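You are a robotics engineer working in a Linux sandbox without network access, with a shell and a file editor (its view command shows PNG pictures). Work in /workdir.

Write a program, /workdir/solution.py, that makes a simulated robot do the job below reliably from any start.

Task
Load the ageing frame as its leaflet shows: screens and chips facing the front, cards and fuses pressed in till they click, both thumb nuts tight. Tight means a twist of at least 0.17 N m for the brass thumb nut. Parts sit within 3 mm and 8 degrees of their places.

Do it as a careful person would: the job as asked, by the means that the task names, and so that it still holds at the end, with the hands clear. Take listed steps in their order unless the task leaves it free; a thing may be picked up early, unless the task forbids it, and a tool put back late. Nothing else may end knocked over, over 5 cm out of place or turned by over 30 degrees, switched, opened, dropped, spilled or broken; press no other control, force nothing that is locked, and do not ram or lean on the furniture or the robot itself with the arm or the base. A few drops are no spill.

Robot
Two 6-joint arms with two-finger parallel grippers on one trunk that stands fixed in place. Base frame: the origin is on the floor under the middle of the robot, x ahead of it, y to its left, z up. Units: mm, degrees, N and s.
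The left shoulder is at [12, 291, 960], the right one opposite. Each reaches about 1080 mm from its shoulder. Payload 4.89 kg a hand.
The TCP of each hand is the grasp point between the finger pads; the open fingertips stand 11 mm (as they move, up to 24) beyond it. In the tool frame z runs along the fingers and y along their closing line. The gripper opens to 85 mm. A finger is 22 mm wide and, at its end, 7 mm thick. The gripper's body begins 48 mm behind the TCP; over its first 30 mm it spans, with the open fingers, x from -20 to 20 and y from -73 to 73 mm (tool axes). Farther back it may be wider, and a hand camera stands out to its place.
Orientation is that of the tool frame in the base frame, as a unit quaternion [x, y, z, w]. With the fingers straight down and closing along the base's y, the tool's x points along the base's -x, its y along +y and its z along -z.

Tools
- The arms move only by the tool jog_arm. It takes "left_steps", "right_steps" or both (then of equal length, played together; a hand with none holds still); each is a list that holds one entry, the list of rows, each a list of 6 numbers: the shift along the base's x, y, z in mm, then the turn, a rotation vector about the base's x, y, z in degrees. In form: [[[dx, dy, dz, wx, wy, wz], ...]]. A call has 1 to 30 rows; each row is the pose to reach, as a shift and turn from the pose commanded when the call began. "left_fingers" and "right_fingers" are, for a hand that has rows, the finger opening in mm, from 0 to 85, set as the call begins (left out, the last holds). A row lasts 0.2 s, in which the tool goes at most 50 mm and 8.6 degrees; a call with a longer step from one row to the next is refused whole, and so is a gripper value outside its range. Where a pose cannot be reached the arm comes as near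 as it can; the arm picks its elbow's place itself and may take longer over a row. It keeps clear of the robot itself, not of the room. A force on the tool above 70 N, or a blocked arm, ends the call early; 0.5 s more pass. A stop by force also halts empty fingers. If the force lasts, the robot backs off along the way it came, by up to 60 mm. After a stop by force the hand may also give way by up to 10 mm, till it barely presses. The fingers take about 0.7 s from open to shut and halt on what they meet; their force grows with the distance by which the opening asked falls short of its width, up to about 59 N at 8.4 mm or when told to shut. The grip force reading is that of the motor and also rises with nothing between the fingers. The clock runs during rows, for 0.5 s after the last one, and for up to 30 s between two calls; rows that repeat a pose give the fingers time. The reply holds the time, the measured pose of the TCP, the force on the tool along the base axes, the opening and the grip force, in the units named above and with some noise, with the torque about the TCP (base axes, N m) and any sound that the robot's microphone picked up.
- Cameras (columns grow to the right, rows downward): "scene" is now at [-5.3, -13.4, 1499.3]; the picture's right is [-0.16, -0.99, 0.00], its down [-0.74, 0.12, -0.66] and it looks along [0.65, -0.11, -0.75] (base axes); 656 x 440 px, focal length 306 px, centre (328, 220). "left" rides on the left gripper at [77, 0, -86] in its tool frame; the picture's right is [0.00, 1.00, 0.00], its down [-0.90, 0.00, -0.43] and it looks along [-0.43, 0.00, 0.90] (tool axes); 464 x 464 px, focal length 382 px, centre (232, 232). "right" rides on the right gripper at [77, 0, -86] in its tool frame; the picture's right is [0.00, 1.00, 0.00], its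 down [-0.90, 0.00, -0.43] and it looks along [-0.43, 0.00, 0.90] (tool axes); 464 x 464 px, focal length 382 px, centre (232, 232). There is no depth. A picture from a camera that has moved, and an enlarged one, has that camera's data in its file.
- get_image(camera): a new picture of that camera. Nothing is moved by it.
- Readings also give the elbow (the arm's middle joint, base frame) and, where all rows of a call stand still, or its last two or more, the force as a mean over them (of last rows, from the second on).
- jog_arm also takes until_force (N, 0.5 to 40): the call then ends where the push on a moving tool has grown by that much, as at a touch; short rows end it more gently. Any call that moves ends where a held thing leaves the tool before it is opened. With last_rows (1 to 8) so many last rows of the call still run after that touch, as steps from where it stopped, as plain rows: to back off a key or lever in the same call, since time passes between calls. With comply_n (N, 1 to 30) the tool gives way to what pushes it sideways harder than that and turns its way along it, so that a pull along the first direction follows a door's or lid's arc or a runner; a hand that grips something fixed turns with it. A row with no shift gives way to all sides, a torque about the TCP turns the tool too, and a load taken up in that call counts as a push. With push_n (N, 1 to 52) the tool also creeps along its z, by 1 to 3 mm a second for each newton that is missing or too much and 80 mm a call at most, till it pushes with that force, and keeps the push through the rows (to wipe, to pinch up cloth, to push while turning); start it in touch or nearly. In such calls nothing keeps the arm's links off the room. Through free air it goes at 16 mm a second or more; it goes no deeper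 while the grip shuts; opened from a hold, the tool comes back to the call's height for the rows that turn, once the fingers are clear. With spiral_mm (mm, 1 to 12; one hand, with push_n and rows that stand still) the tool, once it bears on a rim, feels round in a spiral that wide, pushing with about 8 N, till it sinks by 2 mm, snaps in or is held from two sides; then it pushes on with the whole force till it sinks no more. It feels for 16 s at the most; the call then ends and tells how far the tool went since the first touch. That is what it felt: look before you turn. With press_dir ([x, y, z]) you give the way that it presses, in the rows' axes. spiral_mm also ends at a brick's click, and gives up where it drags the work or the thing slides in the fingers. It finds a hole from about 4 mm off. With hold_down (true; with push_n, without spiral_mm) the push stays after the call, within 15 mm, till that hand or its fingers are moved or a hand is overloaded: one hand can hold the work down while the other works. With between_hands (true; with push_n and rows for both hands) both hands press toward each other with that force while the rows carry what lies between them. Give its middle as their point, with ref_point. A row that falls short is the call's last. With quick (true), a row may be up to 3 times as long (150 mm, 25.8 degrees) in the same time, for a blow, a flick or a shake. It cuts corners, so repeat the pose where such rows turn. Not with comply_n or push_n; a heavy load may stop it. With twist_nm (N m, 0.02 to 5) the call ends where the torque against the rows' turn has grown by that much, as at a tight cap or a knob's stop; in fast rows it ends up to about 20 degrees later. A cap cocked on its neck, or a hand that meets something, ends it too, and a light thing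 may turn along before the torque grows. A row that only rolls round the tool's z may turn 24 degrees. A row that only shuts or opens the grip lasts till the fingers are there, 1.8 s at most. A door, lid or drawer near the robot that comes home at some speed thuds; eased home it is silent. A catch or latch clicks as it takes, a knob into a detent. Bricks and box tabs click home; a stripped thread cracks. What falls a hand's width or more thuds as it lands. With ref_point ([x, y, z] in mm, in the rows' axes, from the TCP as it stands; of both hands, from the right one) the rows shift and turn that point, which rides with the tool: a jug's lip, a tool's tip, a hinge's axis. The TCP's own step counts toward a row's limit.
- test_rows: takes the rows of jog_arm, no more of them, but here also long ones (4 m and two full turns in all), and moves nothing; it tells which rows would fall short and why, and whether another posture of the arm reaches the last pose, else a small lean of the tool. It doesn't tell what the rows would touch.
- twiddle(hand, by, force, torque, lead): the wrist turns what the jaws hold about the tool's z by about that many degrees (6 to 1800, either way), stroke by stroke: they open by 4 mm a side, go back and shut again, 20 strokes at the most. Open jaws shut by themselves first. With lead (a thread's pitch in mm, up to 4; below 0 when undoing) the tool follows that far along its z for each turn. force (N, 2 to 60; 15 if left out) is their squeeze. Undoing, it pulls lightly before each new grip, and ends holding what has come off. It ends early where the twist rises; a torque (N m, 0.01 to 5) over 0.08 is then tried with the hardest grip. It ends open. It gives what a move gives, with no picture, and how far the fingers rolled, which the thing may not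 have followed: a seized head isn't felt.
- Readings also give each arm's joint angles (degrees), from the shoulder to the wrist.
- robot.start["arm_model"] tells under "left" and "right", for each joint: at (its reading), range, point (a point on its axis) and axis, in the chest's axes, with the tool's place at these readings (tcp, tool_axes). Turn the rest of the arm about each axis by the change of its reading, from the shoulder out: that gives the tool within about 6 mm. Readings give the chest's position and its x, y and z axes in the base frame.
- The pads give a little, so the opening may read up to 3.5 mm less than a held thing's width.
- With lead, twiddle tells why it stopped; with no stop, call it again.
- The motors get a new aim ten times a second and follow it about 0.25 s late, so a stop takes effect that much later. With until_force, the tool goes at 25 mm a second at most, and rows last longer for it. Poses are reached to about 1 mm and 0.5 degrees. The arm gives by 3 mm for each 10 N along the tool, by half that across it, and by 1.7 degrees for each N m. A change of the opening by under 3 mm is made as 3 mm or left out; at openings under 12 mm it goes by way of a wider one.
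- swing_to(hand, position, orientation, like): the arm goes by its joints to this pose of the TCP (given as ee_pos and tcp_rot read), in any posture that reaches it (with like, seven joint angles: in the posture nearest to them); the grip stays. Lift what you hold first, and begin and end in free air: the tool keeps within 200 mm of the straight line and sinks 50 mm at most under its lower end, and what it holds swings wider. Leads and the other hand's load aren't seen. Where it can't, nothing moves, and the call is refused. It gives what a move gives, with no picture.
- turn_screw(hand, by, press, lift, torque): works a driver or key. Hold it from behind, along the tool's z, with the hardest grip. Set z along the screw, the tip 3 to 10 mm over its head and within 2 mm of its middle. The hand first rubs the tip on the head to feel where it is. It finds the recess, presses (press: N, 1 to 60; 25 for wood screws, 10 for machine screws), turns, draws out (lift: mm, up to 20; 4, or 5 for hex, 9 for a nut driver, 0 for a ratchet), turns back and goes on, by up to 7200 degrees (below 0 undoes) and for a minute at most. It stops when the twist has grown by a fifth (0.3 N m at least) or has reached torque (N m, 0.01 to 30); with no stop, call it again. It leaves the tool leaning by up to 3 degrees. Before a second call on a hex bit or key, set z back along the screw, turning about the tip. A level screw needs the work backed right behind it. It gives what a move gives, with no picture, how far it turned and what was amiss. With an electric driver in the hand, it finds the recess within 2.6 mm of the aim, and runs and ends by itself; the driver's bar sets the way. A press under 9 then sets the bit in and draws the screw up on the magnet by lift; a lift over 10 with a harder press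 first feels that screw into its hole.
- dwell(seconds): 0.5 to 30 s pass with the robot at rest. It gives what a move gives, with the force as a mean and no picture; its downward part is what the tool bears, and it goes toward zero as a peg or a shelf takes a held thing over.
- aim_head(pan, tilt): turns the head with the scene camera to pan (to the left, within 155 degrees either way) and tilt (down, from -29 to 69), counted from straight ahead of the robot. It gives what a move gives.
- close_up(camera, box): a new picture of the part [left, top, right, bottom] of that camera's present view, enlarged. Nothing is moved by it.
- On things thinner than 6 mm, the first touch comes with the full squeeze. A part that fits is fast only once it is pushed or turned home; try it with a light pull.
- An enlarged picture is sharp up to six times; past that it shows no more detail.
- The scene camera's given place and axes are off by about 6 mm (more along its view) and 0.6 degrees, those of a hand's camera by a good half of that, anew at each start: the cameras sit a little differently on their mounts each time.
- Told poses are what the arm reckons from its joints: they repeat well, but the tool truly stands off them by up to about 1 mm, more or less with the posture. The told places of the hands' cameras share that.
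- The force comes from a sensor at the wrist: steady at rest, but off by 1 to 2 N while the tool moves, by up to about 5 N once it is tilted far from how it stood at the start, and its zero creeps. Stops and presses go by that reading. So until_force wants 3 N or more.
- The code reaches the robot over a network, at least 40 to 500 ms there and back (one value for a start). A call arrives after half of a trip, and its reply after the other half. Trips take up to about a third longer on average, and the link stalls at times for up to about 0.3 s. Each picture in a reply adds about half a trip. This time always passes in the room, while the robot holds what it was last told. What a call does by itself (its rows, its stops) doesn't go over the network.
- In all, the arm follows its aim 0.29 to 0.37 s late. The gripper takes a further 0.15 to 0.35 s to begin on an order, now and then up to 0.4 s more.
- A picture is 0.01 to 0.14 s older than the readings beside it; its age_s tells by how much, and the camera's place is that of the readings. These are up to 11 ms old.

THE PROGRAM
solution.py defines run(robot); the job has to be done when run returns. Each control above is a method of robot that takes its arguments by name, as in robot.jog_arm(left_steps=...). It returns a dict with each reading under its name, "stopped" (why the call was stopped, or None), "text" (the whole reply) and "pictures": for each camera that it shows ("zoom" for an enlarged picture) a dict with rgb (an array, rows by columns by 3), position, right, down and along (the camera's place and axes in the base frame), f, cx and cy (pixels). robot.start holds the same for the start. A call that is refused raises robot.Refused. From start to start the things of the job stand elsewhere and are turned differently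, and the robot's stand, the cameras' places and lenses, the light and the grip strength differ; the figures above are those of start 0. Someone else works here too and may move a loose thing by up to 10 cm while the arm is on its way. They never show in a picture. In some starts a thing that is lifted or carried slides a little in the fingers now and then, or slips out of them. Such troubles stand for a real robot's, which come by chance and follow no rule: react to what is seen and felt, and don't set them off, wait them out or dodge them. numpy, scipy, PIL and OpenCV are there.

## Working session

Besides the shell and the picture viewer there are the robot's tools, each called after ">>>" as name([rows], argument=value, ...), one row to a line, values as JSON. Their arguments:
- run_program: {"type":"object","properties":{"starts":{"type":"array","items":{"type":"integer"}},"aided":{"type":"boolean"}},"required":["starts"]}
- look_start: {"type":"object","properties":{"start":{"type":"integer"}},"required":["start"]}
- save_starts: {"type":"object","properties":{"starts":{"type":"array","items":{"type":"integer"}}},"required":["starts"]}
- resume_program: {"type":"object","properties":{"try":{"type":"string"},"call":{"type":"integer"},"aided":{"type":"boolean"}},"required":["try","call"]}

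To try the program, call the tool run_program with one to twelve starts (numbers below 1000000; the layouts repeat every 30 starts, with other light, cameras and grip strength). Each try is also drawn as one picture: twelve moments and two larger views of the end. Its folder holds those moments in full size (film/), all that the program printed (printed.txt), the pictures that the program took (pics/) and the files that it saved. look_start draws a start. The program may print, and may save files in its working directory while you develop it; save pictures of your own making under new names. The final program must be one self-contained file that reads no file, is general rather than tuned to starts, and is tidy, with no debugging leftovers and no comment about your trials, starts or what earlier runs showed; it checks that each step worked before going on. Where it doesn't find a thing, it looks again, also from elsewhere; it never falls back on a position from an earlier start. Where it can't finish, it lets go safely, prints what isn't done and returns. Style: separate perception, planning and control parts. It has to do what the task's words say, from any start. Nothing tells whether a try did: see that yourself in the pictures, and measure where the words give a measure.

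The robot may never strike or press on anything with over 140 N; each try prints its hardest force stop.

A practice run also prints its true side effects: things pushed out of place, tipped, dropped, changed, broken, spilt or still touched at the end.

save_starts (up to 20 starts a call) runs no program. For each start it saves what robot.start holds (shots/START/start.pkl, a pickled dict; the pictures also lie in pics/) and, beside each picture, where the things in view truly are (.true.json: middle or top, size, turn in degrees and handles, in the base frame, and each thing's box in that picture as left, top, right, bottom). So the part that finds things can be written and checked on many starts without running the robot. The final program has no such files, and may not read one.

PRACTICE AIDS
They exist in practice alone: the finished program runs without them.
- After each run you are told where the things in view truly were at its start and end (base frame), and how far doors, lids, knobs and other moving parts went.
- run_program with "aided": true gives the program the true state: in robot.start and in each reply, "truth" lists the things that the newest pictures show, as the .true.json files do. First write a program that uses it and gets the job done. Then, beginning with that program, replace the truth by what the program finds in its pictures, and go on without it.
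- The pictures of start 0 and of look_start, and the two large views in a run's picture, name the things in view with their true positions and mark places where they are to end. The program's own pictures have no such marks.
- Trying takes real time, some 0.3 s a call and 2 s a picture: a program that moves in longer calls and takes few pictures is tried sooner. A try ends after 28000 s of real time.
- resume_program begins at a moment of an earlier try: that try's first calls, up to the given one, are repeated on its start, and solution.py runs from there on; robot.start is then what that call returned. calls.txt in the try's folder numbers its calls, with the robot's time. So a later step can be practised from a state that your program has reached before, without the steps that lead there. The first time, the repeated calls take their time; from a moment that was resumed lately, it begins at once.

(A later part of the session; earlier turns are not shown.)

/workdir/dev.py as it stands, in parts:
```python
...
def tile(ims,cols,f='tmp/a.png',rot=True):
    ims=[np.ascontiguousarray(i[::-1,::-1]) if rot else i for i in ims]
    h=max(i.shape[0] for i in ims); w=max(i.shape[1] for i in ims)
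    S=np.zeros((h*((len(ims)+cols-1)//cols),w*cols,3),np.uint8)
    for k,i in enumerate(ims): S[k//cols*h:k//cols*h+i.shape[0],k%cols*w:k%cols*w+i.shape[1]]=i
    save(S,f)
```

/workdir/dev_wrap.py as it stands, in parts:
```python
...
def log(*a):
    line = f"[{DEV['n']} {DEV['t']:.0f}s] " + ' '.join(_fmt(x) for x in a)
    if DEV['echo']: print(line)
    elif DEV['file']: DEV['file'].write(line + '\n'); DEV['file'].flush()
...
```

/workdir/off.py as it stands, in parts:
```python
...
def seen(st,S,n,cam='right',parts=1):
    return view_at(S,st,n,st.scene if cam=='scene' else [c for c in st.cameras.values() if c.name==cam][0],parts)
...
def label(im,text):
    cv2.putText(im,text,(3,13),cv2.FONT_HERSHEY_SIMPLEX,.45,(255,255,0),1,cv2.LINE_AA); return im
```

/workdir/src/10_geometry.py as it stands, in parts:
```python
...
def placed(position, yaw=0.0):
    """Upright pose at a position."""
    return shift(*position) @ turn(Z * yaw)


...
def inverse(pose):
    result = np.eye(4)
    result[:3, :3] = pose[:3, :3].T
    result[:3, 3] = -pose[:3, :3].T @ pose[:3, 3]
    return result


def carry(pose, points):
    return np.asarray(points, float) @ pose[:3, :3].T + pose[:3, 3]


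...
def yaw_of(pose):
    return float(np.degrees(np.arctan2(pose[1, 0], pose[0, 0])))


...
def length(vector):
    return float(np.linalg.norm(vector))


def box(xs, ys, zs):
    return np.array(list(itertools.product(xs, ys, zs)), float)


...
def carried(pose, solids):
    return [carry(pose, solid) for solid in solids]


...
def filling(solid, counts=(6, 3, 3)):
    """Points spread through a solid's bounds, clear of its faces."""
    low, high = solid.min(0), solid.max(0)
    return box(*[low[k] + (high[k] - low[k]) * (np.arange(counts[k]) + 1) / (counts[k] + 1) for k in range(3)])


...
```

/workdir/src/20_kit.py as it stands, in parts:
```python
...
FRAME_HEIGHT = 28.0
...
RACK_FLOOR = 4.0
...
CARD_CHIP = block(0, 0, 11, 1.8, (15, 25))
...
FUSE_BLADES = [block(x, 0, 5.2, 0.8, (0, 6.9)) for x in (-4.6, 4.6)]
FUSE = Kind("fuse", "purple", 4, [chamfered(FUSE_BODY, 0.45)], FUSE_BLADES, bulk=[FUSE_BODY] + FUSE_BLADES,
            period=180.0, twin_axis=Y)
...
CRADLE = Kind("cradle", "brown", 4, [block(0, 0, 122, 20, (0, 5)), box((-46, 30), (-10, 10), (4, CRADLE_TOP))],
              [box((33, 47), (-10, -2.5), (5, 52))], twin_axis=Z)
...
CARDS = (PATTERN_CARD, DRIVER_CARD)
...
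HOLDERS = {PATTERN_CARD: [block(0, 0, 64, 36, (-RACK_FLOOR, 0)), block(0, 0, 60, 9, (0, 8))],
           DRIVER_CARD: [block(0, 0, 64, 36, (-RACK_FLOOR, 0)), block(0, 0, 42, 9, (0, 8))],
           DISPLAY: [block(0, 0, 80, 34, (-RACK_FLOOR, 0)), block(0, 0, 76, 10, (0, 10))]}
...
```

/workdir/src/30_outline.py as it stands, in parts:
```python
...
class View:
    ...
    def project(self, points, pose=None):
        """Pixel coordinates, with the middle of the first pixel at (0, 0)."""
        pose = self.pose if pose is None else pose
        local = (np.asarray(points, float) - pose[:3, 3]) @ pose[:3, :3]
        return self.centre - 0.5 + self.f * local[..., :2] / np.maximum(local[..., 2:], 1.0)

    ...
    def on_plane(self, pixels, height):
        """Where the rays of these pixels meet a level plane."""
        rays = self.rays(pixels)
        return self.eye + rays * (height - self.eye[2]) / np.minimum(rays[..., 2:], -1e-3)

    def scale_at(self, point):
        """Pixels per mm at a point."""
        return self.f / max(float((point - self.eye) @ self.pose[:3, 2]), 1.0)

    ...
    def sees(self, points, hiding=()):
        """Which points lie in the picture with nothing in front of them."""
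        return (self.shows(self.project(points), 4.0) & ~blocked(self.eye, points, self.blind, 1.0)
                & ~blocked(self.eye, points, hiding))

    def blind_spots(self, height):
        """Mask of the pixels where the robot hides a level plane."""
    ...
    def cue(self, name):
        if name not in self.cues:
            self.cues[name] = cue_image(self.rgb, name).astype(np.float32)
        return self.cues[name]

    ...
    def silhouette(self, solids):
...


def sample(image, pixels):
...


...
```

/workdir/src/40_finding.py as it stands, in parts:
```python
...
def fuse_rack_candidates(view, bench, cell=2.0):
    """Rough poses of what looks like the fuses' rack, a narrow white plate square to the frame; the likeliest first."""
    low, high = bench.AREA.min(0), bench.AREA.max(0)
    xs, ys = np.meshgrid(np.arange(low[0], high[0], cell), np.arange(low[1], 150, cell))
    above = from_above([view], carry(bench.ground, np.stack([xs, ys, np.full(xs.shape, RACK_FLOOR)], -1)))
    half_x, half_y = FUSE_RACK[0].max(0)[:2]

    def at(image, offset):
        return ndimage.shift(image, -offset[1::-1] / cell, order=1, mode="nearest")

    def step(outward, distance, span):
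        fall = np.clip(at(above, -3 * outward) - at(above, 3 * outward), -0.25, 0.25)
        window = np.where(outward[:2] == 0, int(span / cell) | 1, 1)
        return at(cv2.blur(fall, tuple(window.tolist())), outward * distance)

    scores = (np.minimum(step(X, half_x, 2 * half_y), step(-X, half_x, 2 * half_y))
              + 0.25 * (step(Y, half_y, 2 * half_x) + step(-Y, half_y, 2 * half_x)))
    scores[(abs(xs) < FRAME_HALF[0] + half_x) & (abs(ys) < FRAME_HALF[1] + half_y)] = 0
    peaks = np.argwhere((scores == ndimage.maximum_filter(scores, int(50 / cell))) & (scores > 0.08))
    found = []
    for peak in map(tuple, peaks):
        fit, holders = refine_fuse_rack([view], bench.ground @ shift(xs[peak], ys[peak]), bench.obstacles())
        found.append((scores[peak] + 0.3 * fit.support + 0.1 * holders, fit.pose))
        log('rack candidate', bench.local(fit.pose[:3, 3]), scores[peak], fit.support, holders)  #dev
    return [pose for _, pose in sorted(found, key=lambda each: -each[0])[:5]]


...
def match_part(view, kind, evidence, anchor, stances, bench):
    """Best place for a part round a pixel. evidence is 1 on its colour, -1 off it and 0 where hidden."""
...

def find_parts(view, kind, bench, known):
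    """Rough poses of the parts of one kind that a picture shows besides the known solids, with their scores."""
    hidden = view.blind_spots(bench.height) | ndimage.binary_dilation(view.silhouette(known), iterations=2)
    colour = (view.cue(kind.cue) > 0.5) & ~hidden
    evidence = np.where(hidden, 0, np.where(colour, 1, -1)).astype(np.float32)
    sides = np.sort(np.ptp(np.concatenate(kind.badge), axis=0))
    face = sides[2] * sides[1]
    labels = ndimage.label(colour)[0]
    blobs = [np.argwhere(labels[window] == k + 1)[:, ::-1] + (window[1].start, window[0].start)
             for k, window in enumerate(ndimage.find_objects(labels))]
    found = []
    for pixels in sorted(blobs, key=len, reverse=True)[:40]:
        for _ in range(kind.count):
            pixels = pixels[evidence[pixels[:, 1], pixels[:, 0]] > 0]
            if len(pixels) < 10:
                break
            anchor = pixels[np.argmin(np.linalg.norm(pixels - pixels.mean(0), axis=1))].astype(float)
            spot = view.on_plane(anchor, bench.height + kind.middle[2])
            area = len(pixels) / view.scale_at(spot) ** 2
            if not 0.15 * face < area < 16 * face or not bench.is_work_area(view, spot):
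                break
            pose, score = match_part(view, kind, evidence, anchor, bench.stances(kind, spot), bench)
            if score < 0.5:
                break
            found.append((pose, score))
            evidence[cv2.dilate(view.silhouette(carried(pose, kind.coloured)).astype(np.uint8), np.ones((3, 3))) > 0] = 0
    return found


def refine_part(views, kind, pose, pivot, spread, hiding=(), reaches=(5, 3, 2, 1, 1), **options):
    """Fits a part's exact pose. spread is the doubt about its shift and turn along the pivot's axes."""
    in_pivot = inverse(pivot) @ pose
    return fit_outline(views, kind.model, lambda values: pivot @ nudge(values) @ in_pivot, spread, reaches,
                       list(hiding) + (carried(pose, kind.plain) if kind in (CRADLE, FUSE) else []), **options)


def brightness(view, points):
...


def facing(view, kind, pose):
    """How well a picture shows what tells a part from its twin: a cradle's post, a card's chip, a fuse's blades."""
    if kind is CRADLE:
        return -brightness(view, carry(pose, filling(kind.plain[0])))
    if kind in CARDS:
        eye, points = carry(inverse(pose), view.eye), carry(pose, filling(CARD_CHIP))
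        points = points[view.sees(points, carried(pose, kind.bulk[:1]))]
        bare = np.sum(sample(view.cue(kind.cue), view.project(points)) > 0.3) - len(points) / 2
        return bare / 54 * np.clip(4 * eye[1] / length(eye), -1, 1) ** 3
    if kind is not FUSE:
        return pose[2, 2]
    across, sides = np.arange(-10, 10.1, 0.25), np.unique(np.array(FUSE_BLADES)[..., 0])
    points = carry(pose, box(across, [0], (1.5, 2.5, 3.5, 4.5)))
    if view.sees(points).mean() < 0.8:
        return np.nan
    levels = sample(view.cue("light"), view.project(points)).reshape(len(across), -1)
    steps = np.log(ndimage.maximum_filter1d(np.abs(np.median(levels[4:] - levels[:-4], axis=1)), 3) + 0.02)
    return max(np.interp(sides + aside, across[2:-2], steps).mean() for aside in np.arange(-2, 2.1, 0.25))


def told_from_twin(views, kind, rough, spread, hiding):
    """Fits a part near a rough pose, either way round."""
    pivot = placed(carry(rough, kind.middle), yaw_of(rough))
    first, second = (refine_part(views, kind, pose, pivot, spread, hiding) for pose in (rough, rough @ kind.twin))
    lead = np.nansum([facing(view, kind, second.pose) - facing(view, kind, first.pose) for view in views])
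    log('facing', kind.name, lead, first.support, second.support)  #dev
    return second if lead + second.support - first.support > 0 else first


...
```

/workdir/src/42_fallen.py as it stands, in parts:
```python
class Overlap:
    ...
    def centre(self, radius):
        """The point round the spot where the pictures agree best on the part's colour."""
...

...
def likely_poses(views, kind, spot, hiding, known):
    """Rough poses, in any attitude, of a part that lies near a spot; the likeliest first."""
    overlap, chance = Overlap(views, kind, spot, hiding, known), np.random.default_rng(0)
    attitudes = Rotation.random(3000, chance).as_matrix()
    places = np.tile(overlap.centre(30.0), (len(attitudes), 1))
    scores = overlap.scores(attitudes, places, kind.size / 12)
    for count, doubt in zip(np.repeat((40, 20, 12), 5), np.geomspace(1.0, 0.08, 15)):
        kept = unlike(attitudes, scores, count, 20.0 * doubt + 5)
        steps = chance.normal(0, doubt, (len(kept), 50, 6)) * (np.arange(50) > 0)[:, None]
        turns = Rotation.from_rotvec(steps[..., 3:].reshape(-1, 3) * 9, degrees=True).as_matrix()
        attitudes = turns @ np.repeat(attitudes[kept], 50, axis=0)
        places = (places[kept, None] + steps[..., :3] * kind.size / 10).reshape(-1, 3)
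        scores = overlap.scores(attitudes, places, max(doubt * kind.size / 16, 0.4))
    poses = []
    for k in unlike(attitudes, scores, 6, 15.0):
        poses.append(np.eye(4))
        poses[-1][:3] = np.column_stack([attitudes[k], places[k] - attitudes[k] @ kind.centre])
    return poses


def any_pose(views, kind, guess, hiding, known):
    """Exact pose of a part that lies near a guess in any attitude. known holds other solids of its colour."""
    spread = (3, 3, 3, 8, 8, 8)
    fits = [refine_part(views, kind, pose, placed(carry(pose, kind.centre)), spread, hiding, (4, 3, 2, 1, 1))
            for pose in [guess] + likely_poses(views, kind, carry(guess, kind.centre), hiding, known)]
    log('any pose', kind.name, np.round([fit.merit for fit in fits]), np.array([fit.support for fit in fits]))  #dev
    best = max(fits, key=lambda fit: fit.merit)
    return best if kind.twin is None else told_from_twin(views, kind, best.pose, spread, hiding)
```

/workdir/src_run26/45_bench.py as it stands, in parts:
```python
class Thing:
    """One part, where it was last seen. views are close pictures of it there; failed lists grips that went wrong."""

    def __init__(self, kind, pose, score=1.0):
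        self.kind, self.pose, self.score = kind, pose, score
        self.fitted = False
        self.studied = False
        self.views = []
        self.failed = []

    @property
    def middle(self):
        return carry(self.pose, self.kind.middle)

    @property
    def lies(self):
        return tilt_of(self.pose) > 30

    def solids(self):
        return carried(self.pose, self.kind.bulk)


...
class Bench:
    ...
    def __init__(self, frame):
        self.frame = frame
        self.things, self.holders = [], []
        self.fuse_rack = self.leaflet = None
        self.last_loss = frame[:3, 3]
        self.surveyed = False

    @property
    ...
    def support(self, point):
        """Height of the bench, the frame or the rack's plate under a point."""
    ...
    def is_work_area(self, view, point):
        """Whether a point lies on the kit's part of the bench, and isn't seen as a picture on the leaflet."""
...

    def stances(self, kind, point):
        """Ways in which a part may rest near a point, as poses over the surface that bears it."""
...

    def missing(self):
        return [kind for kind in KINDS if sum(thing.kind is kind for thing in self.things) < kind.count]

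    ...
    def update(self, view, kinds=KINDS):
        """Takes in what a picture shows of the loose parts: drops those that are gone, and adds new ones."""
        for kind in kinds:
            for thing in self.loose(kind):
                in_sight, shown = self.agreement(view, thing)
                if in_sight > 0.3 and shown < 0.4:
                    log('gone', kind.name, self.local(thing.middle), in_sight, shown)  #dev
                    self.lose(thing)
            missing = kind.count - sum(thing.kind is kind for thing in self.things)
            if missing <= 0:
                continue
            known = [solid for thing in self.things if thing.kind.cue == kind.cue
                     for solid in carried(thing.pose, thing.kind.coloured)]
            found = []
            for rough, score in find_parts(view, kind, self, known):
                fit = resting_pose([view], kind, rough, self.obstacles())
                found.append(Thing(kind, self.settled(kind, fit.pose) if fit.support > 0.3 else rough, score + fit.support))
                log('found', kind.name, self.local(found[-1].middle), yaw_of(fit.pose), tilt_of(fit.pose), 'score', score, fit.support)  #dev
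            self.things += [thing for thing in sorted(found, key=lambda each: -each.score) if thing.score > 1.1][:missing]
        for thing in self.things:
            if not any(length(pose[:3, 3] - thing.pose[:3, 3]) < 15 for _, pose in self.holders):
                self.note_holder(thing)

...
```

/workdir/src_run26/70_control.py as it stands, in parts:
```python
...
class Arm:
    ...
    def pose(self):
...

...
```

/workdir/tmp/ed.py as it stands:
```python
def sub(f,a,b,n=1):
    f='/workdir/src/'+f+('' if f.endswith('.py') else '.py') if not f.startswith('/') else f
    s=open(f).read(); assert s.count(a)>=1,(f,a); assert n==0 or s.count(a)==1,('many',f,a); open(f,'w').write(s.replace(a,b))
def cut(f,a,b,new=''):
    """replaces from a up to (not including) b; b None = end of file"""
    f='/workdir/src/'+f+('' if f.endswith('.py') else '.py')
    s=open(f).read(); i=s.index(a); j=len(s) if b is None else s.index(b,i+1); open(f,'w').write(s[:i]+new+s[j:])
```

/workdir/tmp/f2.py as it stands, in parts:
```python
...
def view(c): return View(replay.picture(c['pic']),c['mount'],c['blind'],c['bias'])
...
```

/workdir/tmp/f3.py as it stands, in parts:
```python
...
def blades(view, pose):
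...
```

View /workdir/tmp/a.png

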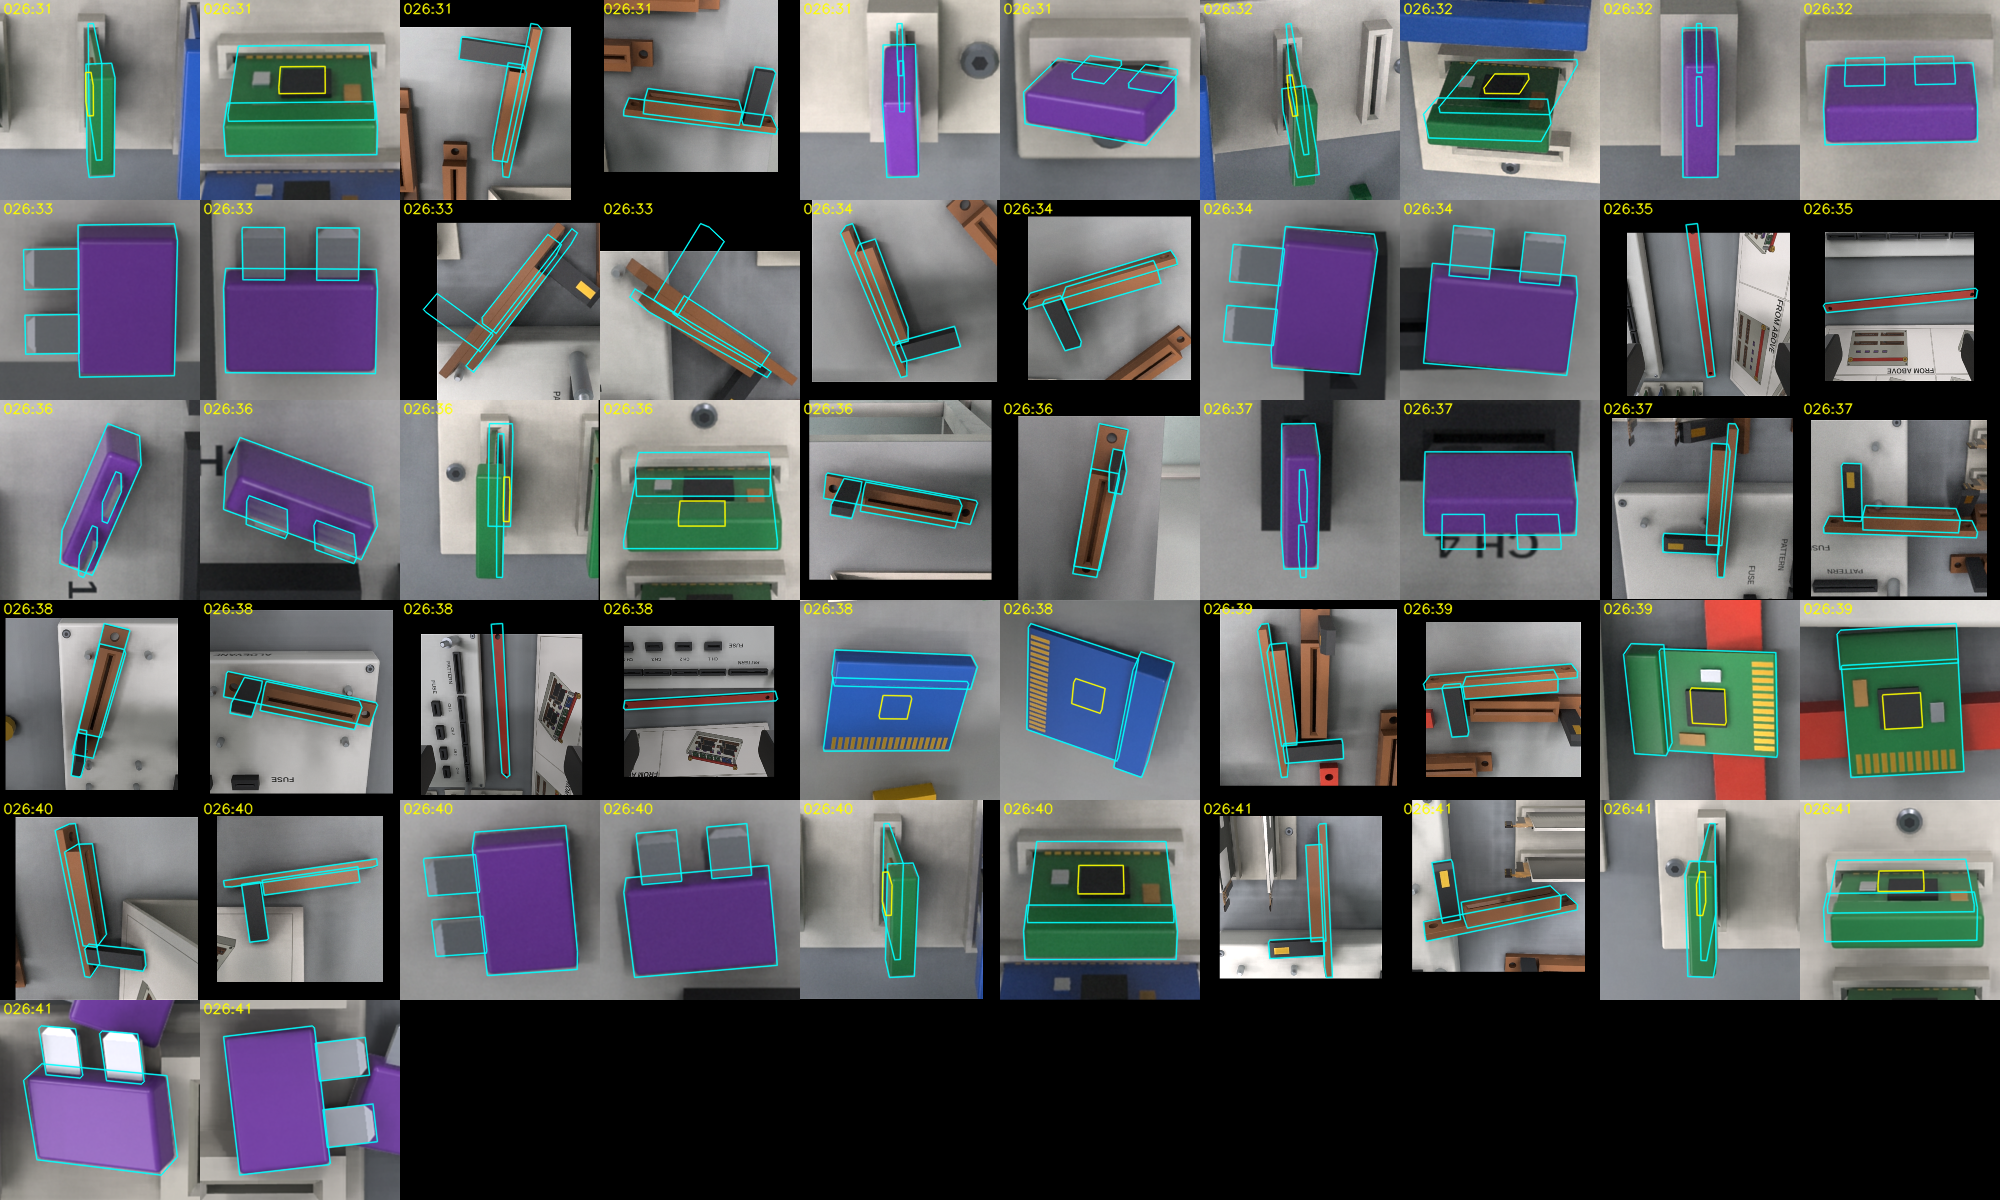

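```bash
cd /workdir && cat > tmp/e1.py <<'E'
exec(open('/workdir/tmp/ed.py').read())
cut('40_finding','def facing(','def told_from_twin','''def facing(view, kind, pose, hiding):
    """How well a picture shows what tells a part from its twin: a cradle's post, a card's chip, a fuse's blades."""
    hiding = hiding + carried(pose, kind.bulk[:1])
    if kind is CRADLE:
        return -brightness(view, carry(pose, filling(kind.plain[0])))
    if kind in CARDS:
        eye, points = carry(inverse(pose), view.eye), carry(pose, filling(CARD_CHIP))
        bare = np.where(sample(view.cue(kind.cue), view.project(points)) > 0.3, 0.5, -0.5) * view.sees(points, hiding)
        return bare.mean() * np.clip(4 * eye[1] / length(eye), -1, 1) ** 3
    if kind is not FUSE:
        return pose[2, 2]
    across, sides = np.arange(-10, 10.1, 0.25), np.unique(np.array(FUSE_BLADES)[..., 0])
    points = carry(pose, box(across, [0], (1.5, 2.5, 3.5, 4.5)))
    if view.sees(points, hiding).mean() < 0.5:
        return 0.0
    levels = sample(view.cue("light"), view.project(points)).reshape(len(across), -1)
    steps = np.log(ndimage.maximum_filter1d(np.abs(np.median(levels[4:] - levels[:-4], axis=1)), 3) / 0.06 + 0.33)
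    return max(np.interp(sides + aside, across[2:-2], steps).mean() for aside in np.arange(-2, 2.1, 0.25))


''')
sub('40_finding','''    lead = np.nansum([facing(view, kind, second.pose) - facing(view, kind, first.pose) for view in views])
    log('facing', kind.name, lead, first.support, second.support)  #dev''','''    lead = np.nansum([facing(view, kind, second.pose, hiding) - facing(view, kind, first.pose, hiding) for view in views])
    log('facing', kind.name, lead, first.support, second.support, [(facing(v, kind, first.pose, hiding), facing(v, kind, second.pose, hiding)) for v in views])  #dev''')
sub('42_fallen','''    best = max(fits, key=lambda fit: fit.merit)
''','''    best = max(fits, key=lambda fit: fit.merit * (1.05 if fit is fits[0] else 1.0))
''')
sub('42_fallen','''    attitudes = Rotation.random(3000, chance).as_matrix()
    places = np.tile(overlap.centre(30.0), (len(attitudes), 1))
''','''    attitudes = Rotation.random(6000, chance).as_matrix()
    places = overlap.centre(40.0) + chance.normal(0, kind.size / 12, (len(attitudes), 3))
''')
sub('42_fallen','(40, 20, 12), 5','(60, 25, 12), 5')
E
python3 tmp/e1.py; python3 tmp/t25.py 026 cradle 2 > tmp/o.txt & python3 tmp/t25.py 026 fuse 2 1 | cut -c1-200; wait; cat tmp/o.txt;  python3 tmp/t25.py 026 cradle 3 1 | cut -c1-200
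```

```text
[0 0s] any pose fuse [-47. 149. 131. 149. 130.] [0.19 1.   1.   1.   1.  ]
[0 0s] facing fuse -0.33 1.00 1.00 ((0.00, -0.79), (0.00, 0.46))
026:31 fuse off [-0.4  0.3 -1.2] tilt 23 23 sup 1.00 242 3.7
[0 0s] any pose fuse [-56. 135. 135. 152. 152.] [0.05 1.   1.   1.   1.  ]
[0 0s] facing fuse -0.53 1.00 1.00 ((0.00, -0.49), (0.00, -0.04))
026:32 fuse off [ 0.7  0.7 -0.7] tilt 1 0 sup 1.00 248 3.5
[0 0s] any pose fuse [-32. 149. 141. 151. 149. 133. 132.] [0.16 0.91 1.   0.91 1.   0.91 1.  ]
[0 0s] facing fuse 2.75 0.91 1.00 ((-0.05, 1.24), (-0.35, 1.12))
026:33 fuse off [-1.  -0.1 -0.9] tilt 92 90 sup 1.00 224 3.6
[0 0s] any pose fuse [-44. 135. 143. 125. 146. 146. 122.] [0.16 1.   0.99 0.9  1.   1.   0.9 ]
[0 0s] facing fuse 3.43 0.99 1.00 ((-0.13, 1.03), (-0.60, 1.66))
026:34 fuse off [ 0.4 -0.5 -0.1] tilt 93 90 sup 1.00 225 3.6
[0 0s] any pose fuse [-71. 137. 121. 123. 137. 101.] [0.08 0.97 0.97 0.98 0.97 0.9 ]
[0 0s] facing fuse 2.39 0.98 0.99 ((0.00, 1.22), (0.00, 1.17))
026:36 fuse off [ 0.3 -0.2  0.2] tilt 179 180 sup 0.99 207 3.4
[0 0s] any pose fuse [-56. 140. 157. 142. 157.] [0.15 1.   1.   1.   1.  ]
[0 0s] facing fuse 1.27 1.00 1.00 ((0.00, -0.24), (0.00, 1.52))
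026:37 fuse off [-0.2  0.7  5.6] tilt 178 1 sup 1.00 221 3.2
[0 0s] any pose fuse [-17. 136. 130. 135. 131. 110. 146.] [0.37 1.   1.   0.9  1.   1.   1.  ]
[0 0s] facing fuse 2.08 0.97 1.00 ((0.01, 1.27), (0.50, 1.33))
026:40 fuse off [-0.   0.2 -0.9] tilt 94 90 sup 1.00 222 4.4
[0 0s] any pose fuse [-36. 150. 138. 138. 150. 137.] [0.24 0.92 1.   1.   0.92 0.96]
[0 0s] facing fuse 5.29 0.92 1.00 ((-0.16, 2.99), (0.40, 2.54))
026:41 fuse off [ 0.1  0.1 -1. ] tilt 90 87 sup 1.00 223 4.3
026:31 cradle off [ 0.  -0.7 -2.3] tilt 91 91 sup 0.93 320 3.5
026:33 cradle off [-16.1 -11.2  -2.6] tilt 17 77 sup 0.53 270 3.2
026:34 cradle off [-0.1 -0.4 -0.3] tilt 91 91 sup 0.95 345 3.3
026:36 cradle off [-0.1  0.6 -0.7] tilt 1 0 sup 1.00 389 3.3
026:37 cradle off [-0.3 -0.  -1.3] tilt 91 90 sup 0.84 339 3.5
026:38 cradle off [ 0.5  0.  -0.6] tilt 1 0 sup 0.99 399 3.4
026:39 cradle off [-0.1  0.5 -1. ] tilt 90 91 sup 0.78 347 4.0
026:40 cradle off [-0.1  0.1 -0.4] tilt 67 67 sup 0.96 342 3.6
026:41 cradle off [ 0.1 -0.7 -1.4] tilt 90 89 sup 0.93 347 4.4
[0 0s] any pose cradle [-172.  266.   66.   37.   12.   13.  265.] [0.01 0.92 0.52 0.44 0.43 0.41 0.92]
[0 0s] facing cradle -0.77 0.92 0.75 ((-4.01, -4.09), (-3.74, -4.02), (-3.86, -4.27))
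026:31 cradle off [-0.  -0.6 -2.2] tilt 91 91 sup 0.92 493 5.8
[0 0s] any pose cradle [-169.  257.  254.  -53.  -41.  214.  217.] [0.   0.91 0.91 0.32 0.3  0.89 0.88]
[0 0s] facing cradle -2.86 0.91 0.76 ((-4.02, -4.94), (-3.79, -4.92), (-3.80, -4.61))
026:33 cradle off [-0.4 -0.1 -1.1] tilt 78 77 sup 0.91 511 5.2
[0 0s] any pose cradle [-140.   16.  272.  192.  -52.   39.] [0.07 0.4  0.92 0.74 0.28 0.43]
[0 0s] facing cradle -2.76 0.92 0.72 ((-4.09, -4.95), (-3.93, -4.83), (-3.92, -4.91))
026:34 cradle off [-0.1 -0.4 -0.3] tilt 91 91 sup 0.92 512 5.1
[0 0s] any pose cradle [-159.   19.   94.  320.   26.  -16.  -33.] [0.03 0.46 0.63 0.96 0.42 0.37 0.36]
[0 0s] facing cradle -1.73 1.00 0.88 ((-3.48, -4.33), (-3.75, -3.98), (-3.67, -4.32))
026:36 cradle off [-0.1  0.3 -0.5] tilt 0 0 sup 1.00 563 5.0
[0 0s] any pose cradle [-169.  -47.  143.    5.  196.  -60.  -54.] [0.02 0.33 0.74 0.4  0.78 0.31 0.33]
[0 0s] facing cradle -0.59 0.78 0.65 ((-3.76, -4.48), (-3.69, -4.01), (-4.21, -3.77))
026:37 cradle off [-0.4 -0.1 -1.1] tilt 90 90 sup 0.78 504 5.2
[0 0s] any pose cradle [-171.   -9.   67.  273.  222.   42.  -80.] [0.01 0.37 0.56 0.97 0.86 0.56 0.25]
[0 0s] facing cradle -3.14 1.00 0.87 ((-3.61, -4.59), (-3.74, -5.11), (-3.86, -4.64))
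026:38 cradle off [ 0.6  0.2 -0.2] tilt 0 0 sup 1.00 568 5.2
[0 0s] any pose cradle [-147.   84.  -21.  207.   -1.   -1.  -50.] [0.04 0.57 0.29 0.83 0.44 0.39 0.26]
[0 0s] facing cradle -0.96 0.83 0.64 ((-3.83, -4.13), (-3.75, -3.79), (-3.79, -4.41))
026:39 cradle off [ 0.   0.4 -1. ] tilt 91 91 sup 0.83 508 4.6
[0 0s] any pose cradle [-130.  253.   78.  179.   63.   48.  251.] [0.03 0.97 0.54 0.82 0.55 0.49 0.96]
[0 0s] facing cradle -2.24 0.97 0.77 ((-4.02, -4.72), (-3.91, -4.75), (-4.18, -4.88))
026:40 cradle off [-0.1  0.  -0.2] tilt 67 67 sup 0.97 501 4.3
[0 0s] any pose cradle [-135.   -4.  269.  -70.  262.    6.  204.] [0.02 0.4  0.92 0.29 0.91 0.39 0.81]
[0 0s] facing cradle -1.33 0.92 0.74 ((-3.93, -4.26), (-3.87, -4.39), (-3.73, -4.21))
026:41 cradle off [ 0.  -0.7 -1.4] tilt 90 89 sup 0.92 506 4.6
```

```bash
cd /workdir && cat > tmp/e1.py <<'E'
exec(open('/workdir/tmp/ed.py').read())
sub('40_finding','''    return max(np.interp(sides + aside, across[2:-2], steps).mean() for aside in np.arange(-2, 2.1, 0.25))
''','''    blades = carry(pose, np.concatenate([filling(blade) for blade in FUSE_BLADES]))
    on_body = np.mean((sample(view.cue(kind.cue), view.project(blades)) > 0.5) & view.sees(blades, hiding))
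    return max(np.interp(sides + aside, across[2:-2], steps).mean() for aside in np.arange(-2, 2.1, 0.25)) - 4 * on_body
''')
# things, bench
sub('45_bench','''    """One part, where it was last seen. views are close pictures of it there; failed lists grips that went wrong."""
''','''    """One part, where it was last seen. views are close pictures of it there; failed lists grips that went wrong.

    A doubtful part has to be looked at from several sides before it is taken.
    """
''')
sub('45_bench','''        self.studied = False
''','''        self.doubtful = self.lies
''')
sub('45_bench','''        self.last_loss = frame[:3, 3]
        self.surveyed = False
''','''        self.last_loss = None
        self.decoys = []
        self.surveyed = False
''')
cut('45_bench','            known = [solid for thing in self.things if thing.kind.cue','            found = []','')
sub('45_bench','in find_parts(view, kind, self, known):','in find_parts(view, kind, self):')
cut('45_bench','            self.things += [thing for thing in sorted(found',None,'''            for thing in sorted(found, key=lambda each: -each.score)[:missing]:
                if thing.score > 1.1:
                    self.things.append(thing)
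                    thing.doubtful |= self.last_loss is not None
                    self.note_holder(thing)

    def note_holder(self, thing):
        """Notes the piece of rack that a card or a display stands in."""
        if thing.kind in HOLDERS and not thing.doubtful and not thing.lies and thing.pose[2, 3] < self.height + 2 * RACK_FLOOR:
            pose = placed(thing.pose[:3, 3], yaw_of(self.frame))
            self.holders = [each for each in self.holders if length(each[1][:3, 3] - pose[:3, 3]) > 15]
            self.holders.append((thing.kind, pose))
''')
sub('45_bench','''    def missing(self):''','''    def of_colour(self, cue, but=None):
        """The solids of the known parts that have a cue's colour."""
        return [solid for thing in self.things if thing.kind.cue == cue and thing is not but
                for solid in carried(thing.pose, thing.kind.coloured)]

    def missing(self):''')
cut('40_finding','def find_parts(','def refine_part','''def strange_patches(view, kind, bench):
    """The patches of a kind's colour that no known part explains, largest first; and the evidence for matching them."""
    known = view.silhouette(bench.of_colour(kind.cue))
    hidden = view.blind_spots(bench.height) | ndimage.binary_dilation(known, iterations=2)
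    colour = (view.cue(kind.cue) > 0.5) & ~hidden
    labels = ndimage.label(colour)[0]
    patches = [np.argwhere(labels[window] == k + 1)[:, ::-1] + (window[1].start, window[0].start)
               for k, window in enumerate(ndimage.find_objects(labels))]
    return sorted(patches, key=len, reverse=True)[:40], np.where(hidden, 0, np.where(colour, 1, -1)).astype(np.float32)


def anchor_of(view, kind, bench, pixels):
    """The middle pixel of a patch that may be a part on the bench, and its rough place; None for both if it can't be."""
    if len(pixels) >= 10:
        anchor = pixels[np.argmin(np.linalg.norm(pixels - pixels.mean(0), axis=1))].astype(float)
        spot = view.on_plane(anchor, bench.height + kind.middle[2])
        face = np.prod(np.sort(np.ptp(np.concatenate(kind.badge), axis=0))[1:])
        if 0.15 * face < len(pixels) / view.scale_at(spot) ** 2 < 16 * face and bench.is_work_area(view, spot):
            return anchor, spot
    return None, None


def find_parts(view, kind, bench):
    """Rough poses, with their scores, of the parts of one kind that a picture shows at rest besides the known ones."""
    patches, evidence = strange_patches(view, kind, bench)
    found = []
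    for pixels, _ in itertools.product(patches, range(kind.count)):
        anchor, spot = anchor_of(view, kind, bench, pixels[evidence[pixels[:, 1], pixels[:, 0]] > 0])
        if anchor is not None:
            pose, score = match_part(view, kind, evidence, anchor, bench.stances(kind, spot), bench)
            explained = view.silhouette(carried(pose, kind.coloured)) if score >= 0.5 else tuple(pixels.T[::-1])
            if score >= 0.5:
                found.append((pose, score))
                explained = ndimage.binary_dilation(explained, np.ones((3, 3)))
            evidence[explained] = 0
    return found


def traces(view, kind, bench):
    """Rough places of what may be parts of one kind in any attitude, besides the known ones."""
    anchors = [anchor_of(view, kind, bench, pixels)[0] for pixels in strange_patches(view, kind, bench)[0]]
    return [view.on_plane(anchor, bench.support(view.on_plane(anchor, bench.height + FRAME_HEIGHT)) + 12)
            for anchor in anchors if anchor is not None]


''')
sub('40_finding','''    for pixels, _ in itertools.product(patches, range(kind.count)):
        anchor, spot = anchor_of(view, kind, bench, pixels[evidence[pixels[:, 1], pixels[:, 0]] > 0])
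        if anchor is not None:
            pose, score = match_part(view, kind, evidence, anchor, bench.stances(kind, spot), bench)
            explained = view.silhouette(carried(pose, kind.coloured)) if score >= 0.5 else tuple(pixels.T[::-1])
            if score >= 0.5:
                found.append((pose, score))
                explained = ndimage.binary_dilation(explained, np.ones((3, 3)))
            evidence[explained] = 0
''','''    for pixels in patches:
        for _ in range(kind.count):
            anchor, spot = anchor_of(view, kind, bench, pixels[evidence[pixels[:, 1], pixels[:, 0]] > 0])
            if anchor is None:
                break
            pose, score = match_part(view, kind, evidence, anchor, bench.stances(kind, spot), bench)
            if score < 0.5:
                break
            found.append((pose, score))
            evidence[ndimage.binary_dilation(view.silhouette(carried(pose, kind.coloured)), np.ones((3, 3)))] = 0
''')
E
python3 tmp/e1.py;  python3 tmp/t25.py 026 fuse 2 1 | grep -v "any pose" | cut -c1-200; grep -n "studied" src/*.py dev_wrap.py | cut -c1-170
```

```text
[0 0s] facing fuse -6.00 1.00 1.00 ((0.00, -3.79), (0.00, -2.21))
026:31 fuse off [-0.4  0.3 -1.2] tilt 23 23 sup 1.00 242 3.2
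[0 0s] facing fuse -7.19 1.00 1.00 ((0.00, -4.49), (0.00, -2.71))
026:32 fuse off [ 0.7  0.7 -0.7] tilt 1 0 sup 1.00 248 3.2
[0 0s] facing fuse 2.75 0.91 1.00 ((-0.05, 1.24), (-0.35, 1.12))
026:33 fuse off [-1.  -0.1 -0.9] tilt 92 90 sup 1.00 224 3.5
[0 0s] facing fuse 3.43 0.99 1.00 ((-0.13, 1.03), (-0.60, 1.66))
026:34 fuse off [ 0.4 -0.5 -0.1] tilt 93 90 sup 1.00 225 3.5
[0 0s] facing fuse -0.39 0.98 0.99 ((0.00, -0.85), (0.00, 0.46))
026:36 fuse off [ 0.3 -0.2 -6.8] tilt 1 180 sup 0.98 235 3.3
[0 0s] facing fuse -5.39 1.00 1.00 ((0.00, -4.24), (0.00, -1.15))
026:37 fuse off [-0.3  0.5 -1.3] tilt 2 1 sup 1.00 249 2.5
[0 0s] facing fuse 2.08 0.97 1.00 ((0.01, 1.27), (0.50, 1.33))
026:40 fuse off [-0.   0.2 -0.9] tilt 94 90 sup 1.00 222 2.2
[0 0s] facing fuse 5.29 0.92 1.00 ((-0.16, 2.99), (0.40, 2.54))
026:41 fuse off [ 0.1  0.1 -1. ] tilt 90 87 sup 1.00 223 2.4
src/57_planner.py:131:            moves = (self.makeshift_move(thing) for thing in things if thing.lies and thing.studied)
src/74_station.py:161:            thing.views, thing.studied = [], False
src/74_station.py:179:        thing.studied = True
src/76_trip.py:70:            thing.studied = False
src/76_trip.py:235:                self.thing.studied = self.height_over(pose) < 1.5 and not self.seat
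src/76_trip.py:237:                    self.thing.pose, self.thing.studied = self.bench.laid_flat(self.kind, self.part), False
src/76_trip.py:248:        self.thing.pose, self.thing.studied = self.part, False
src/80_job.py:21:                if thing.lies and not thing.studied:
dev_wrap.py:51:                 things=[(t.kind.name, t.pose, t.fitted, t.studied) for t in b.things],
dev_wrap.py:68:    for k, p, fitted, studied in state['things']:
dev_wrap.py:69:        t = Thing(kinds[k], p); t.fitted, t.studied = fitted, studied; b.things.append(t)
```

```bash
cd /workdir && sed -i 's/view.project(blades)) > 0.5)/view.project(blades)) > 0.9)/' src/40_finding.py && python3 tmp/t25.py 026 fuse 2 1 | grep -v "any pose" | cut -c1-200 | sed -n '1,4p;9,12p'
```

```text
[0 0s] facing fuse -5.55 1.00 1.00 ((0.00, -3.79), (0.00, -1.77))
026:31 fuse off [-0.4  0.3 -1.2] tilt 23 23 sup 1.00 242 3.3
[0 0s] facing fuse -7.19 1.00 1.00 ((0.00, -4.49), (0.00, -2.71))
026:32 fuse off [ 0.7  0.7 -0.7] tilt 1 0 sup 1.00 248 3.6
[0 0s] facing fuse 1.57 0.98 0.99 ((0.00, 0.41), (0.00, 1.17))
026:36 fuse off [ 0.3 -0.2  0.2] tilt 179 180 sup 0.99 207 3.7
[0 0s] facing fuse -4.87 1.00 1.00 ((0.00, -4.13), (0.00, -0.74))
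026:37 fuse off [-0.3  0.5 -1.3] tilt 2 1 sup 1.00 249 3.5
```

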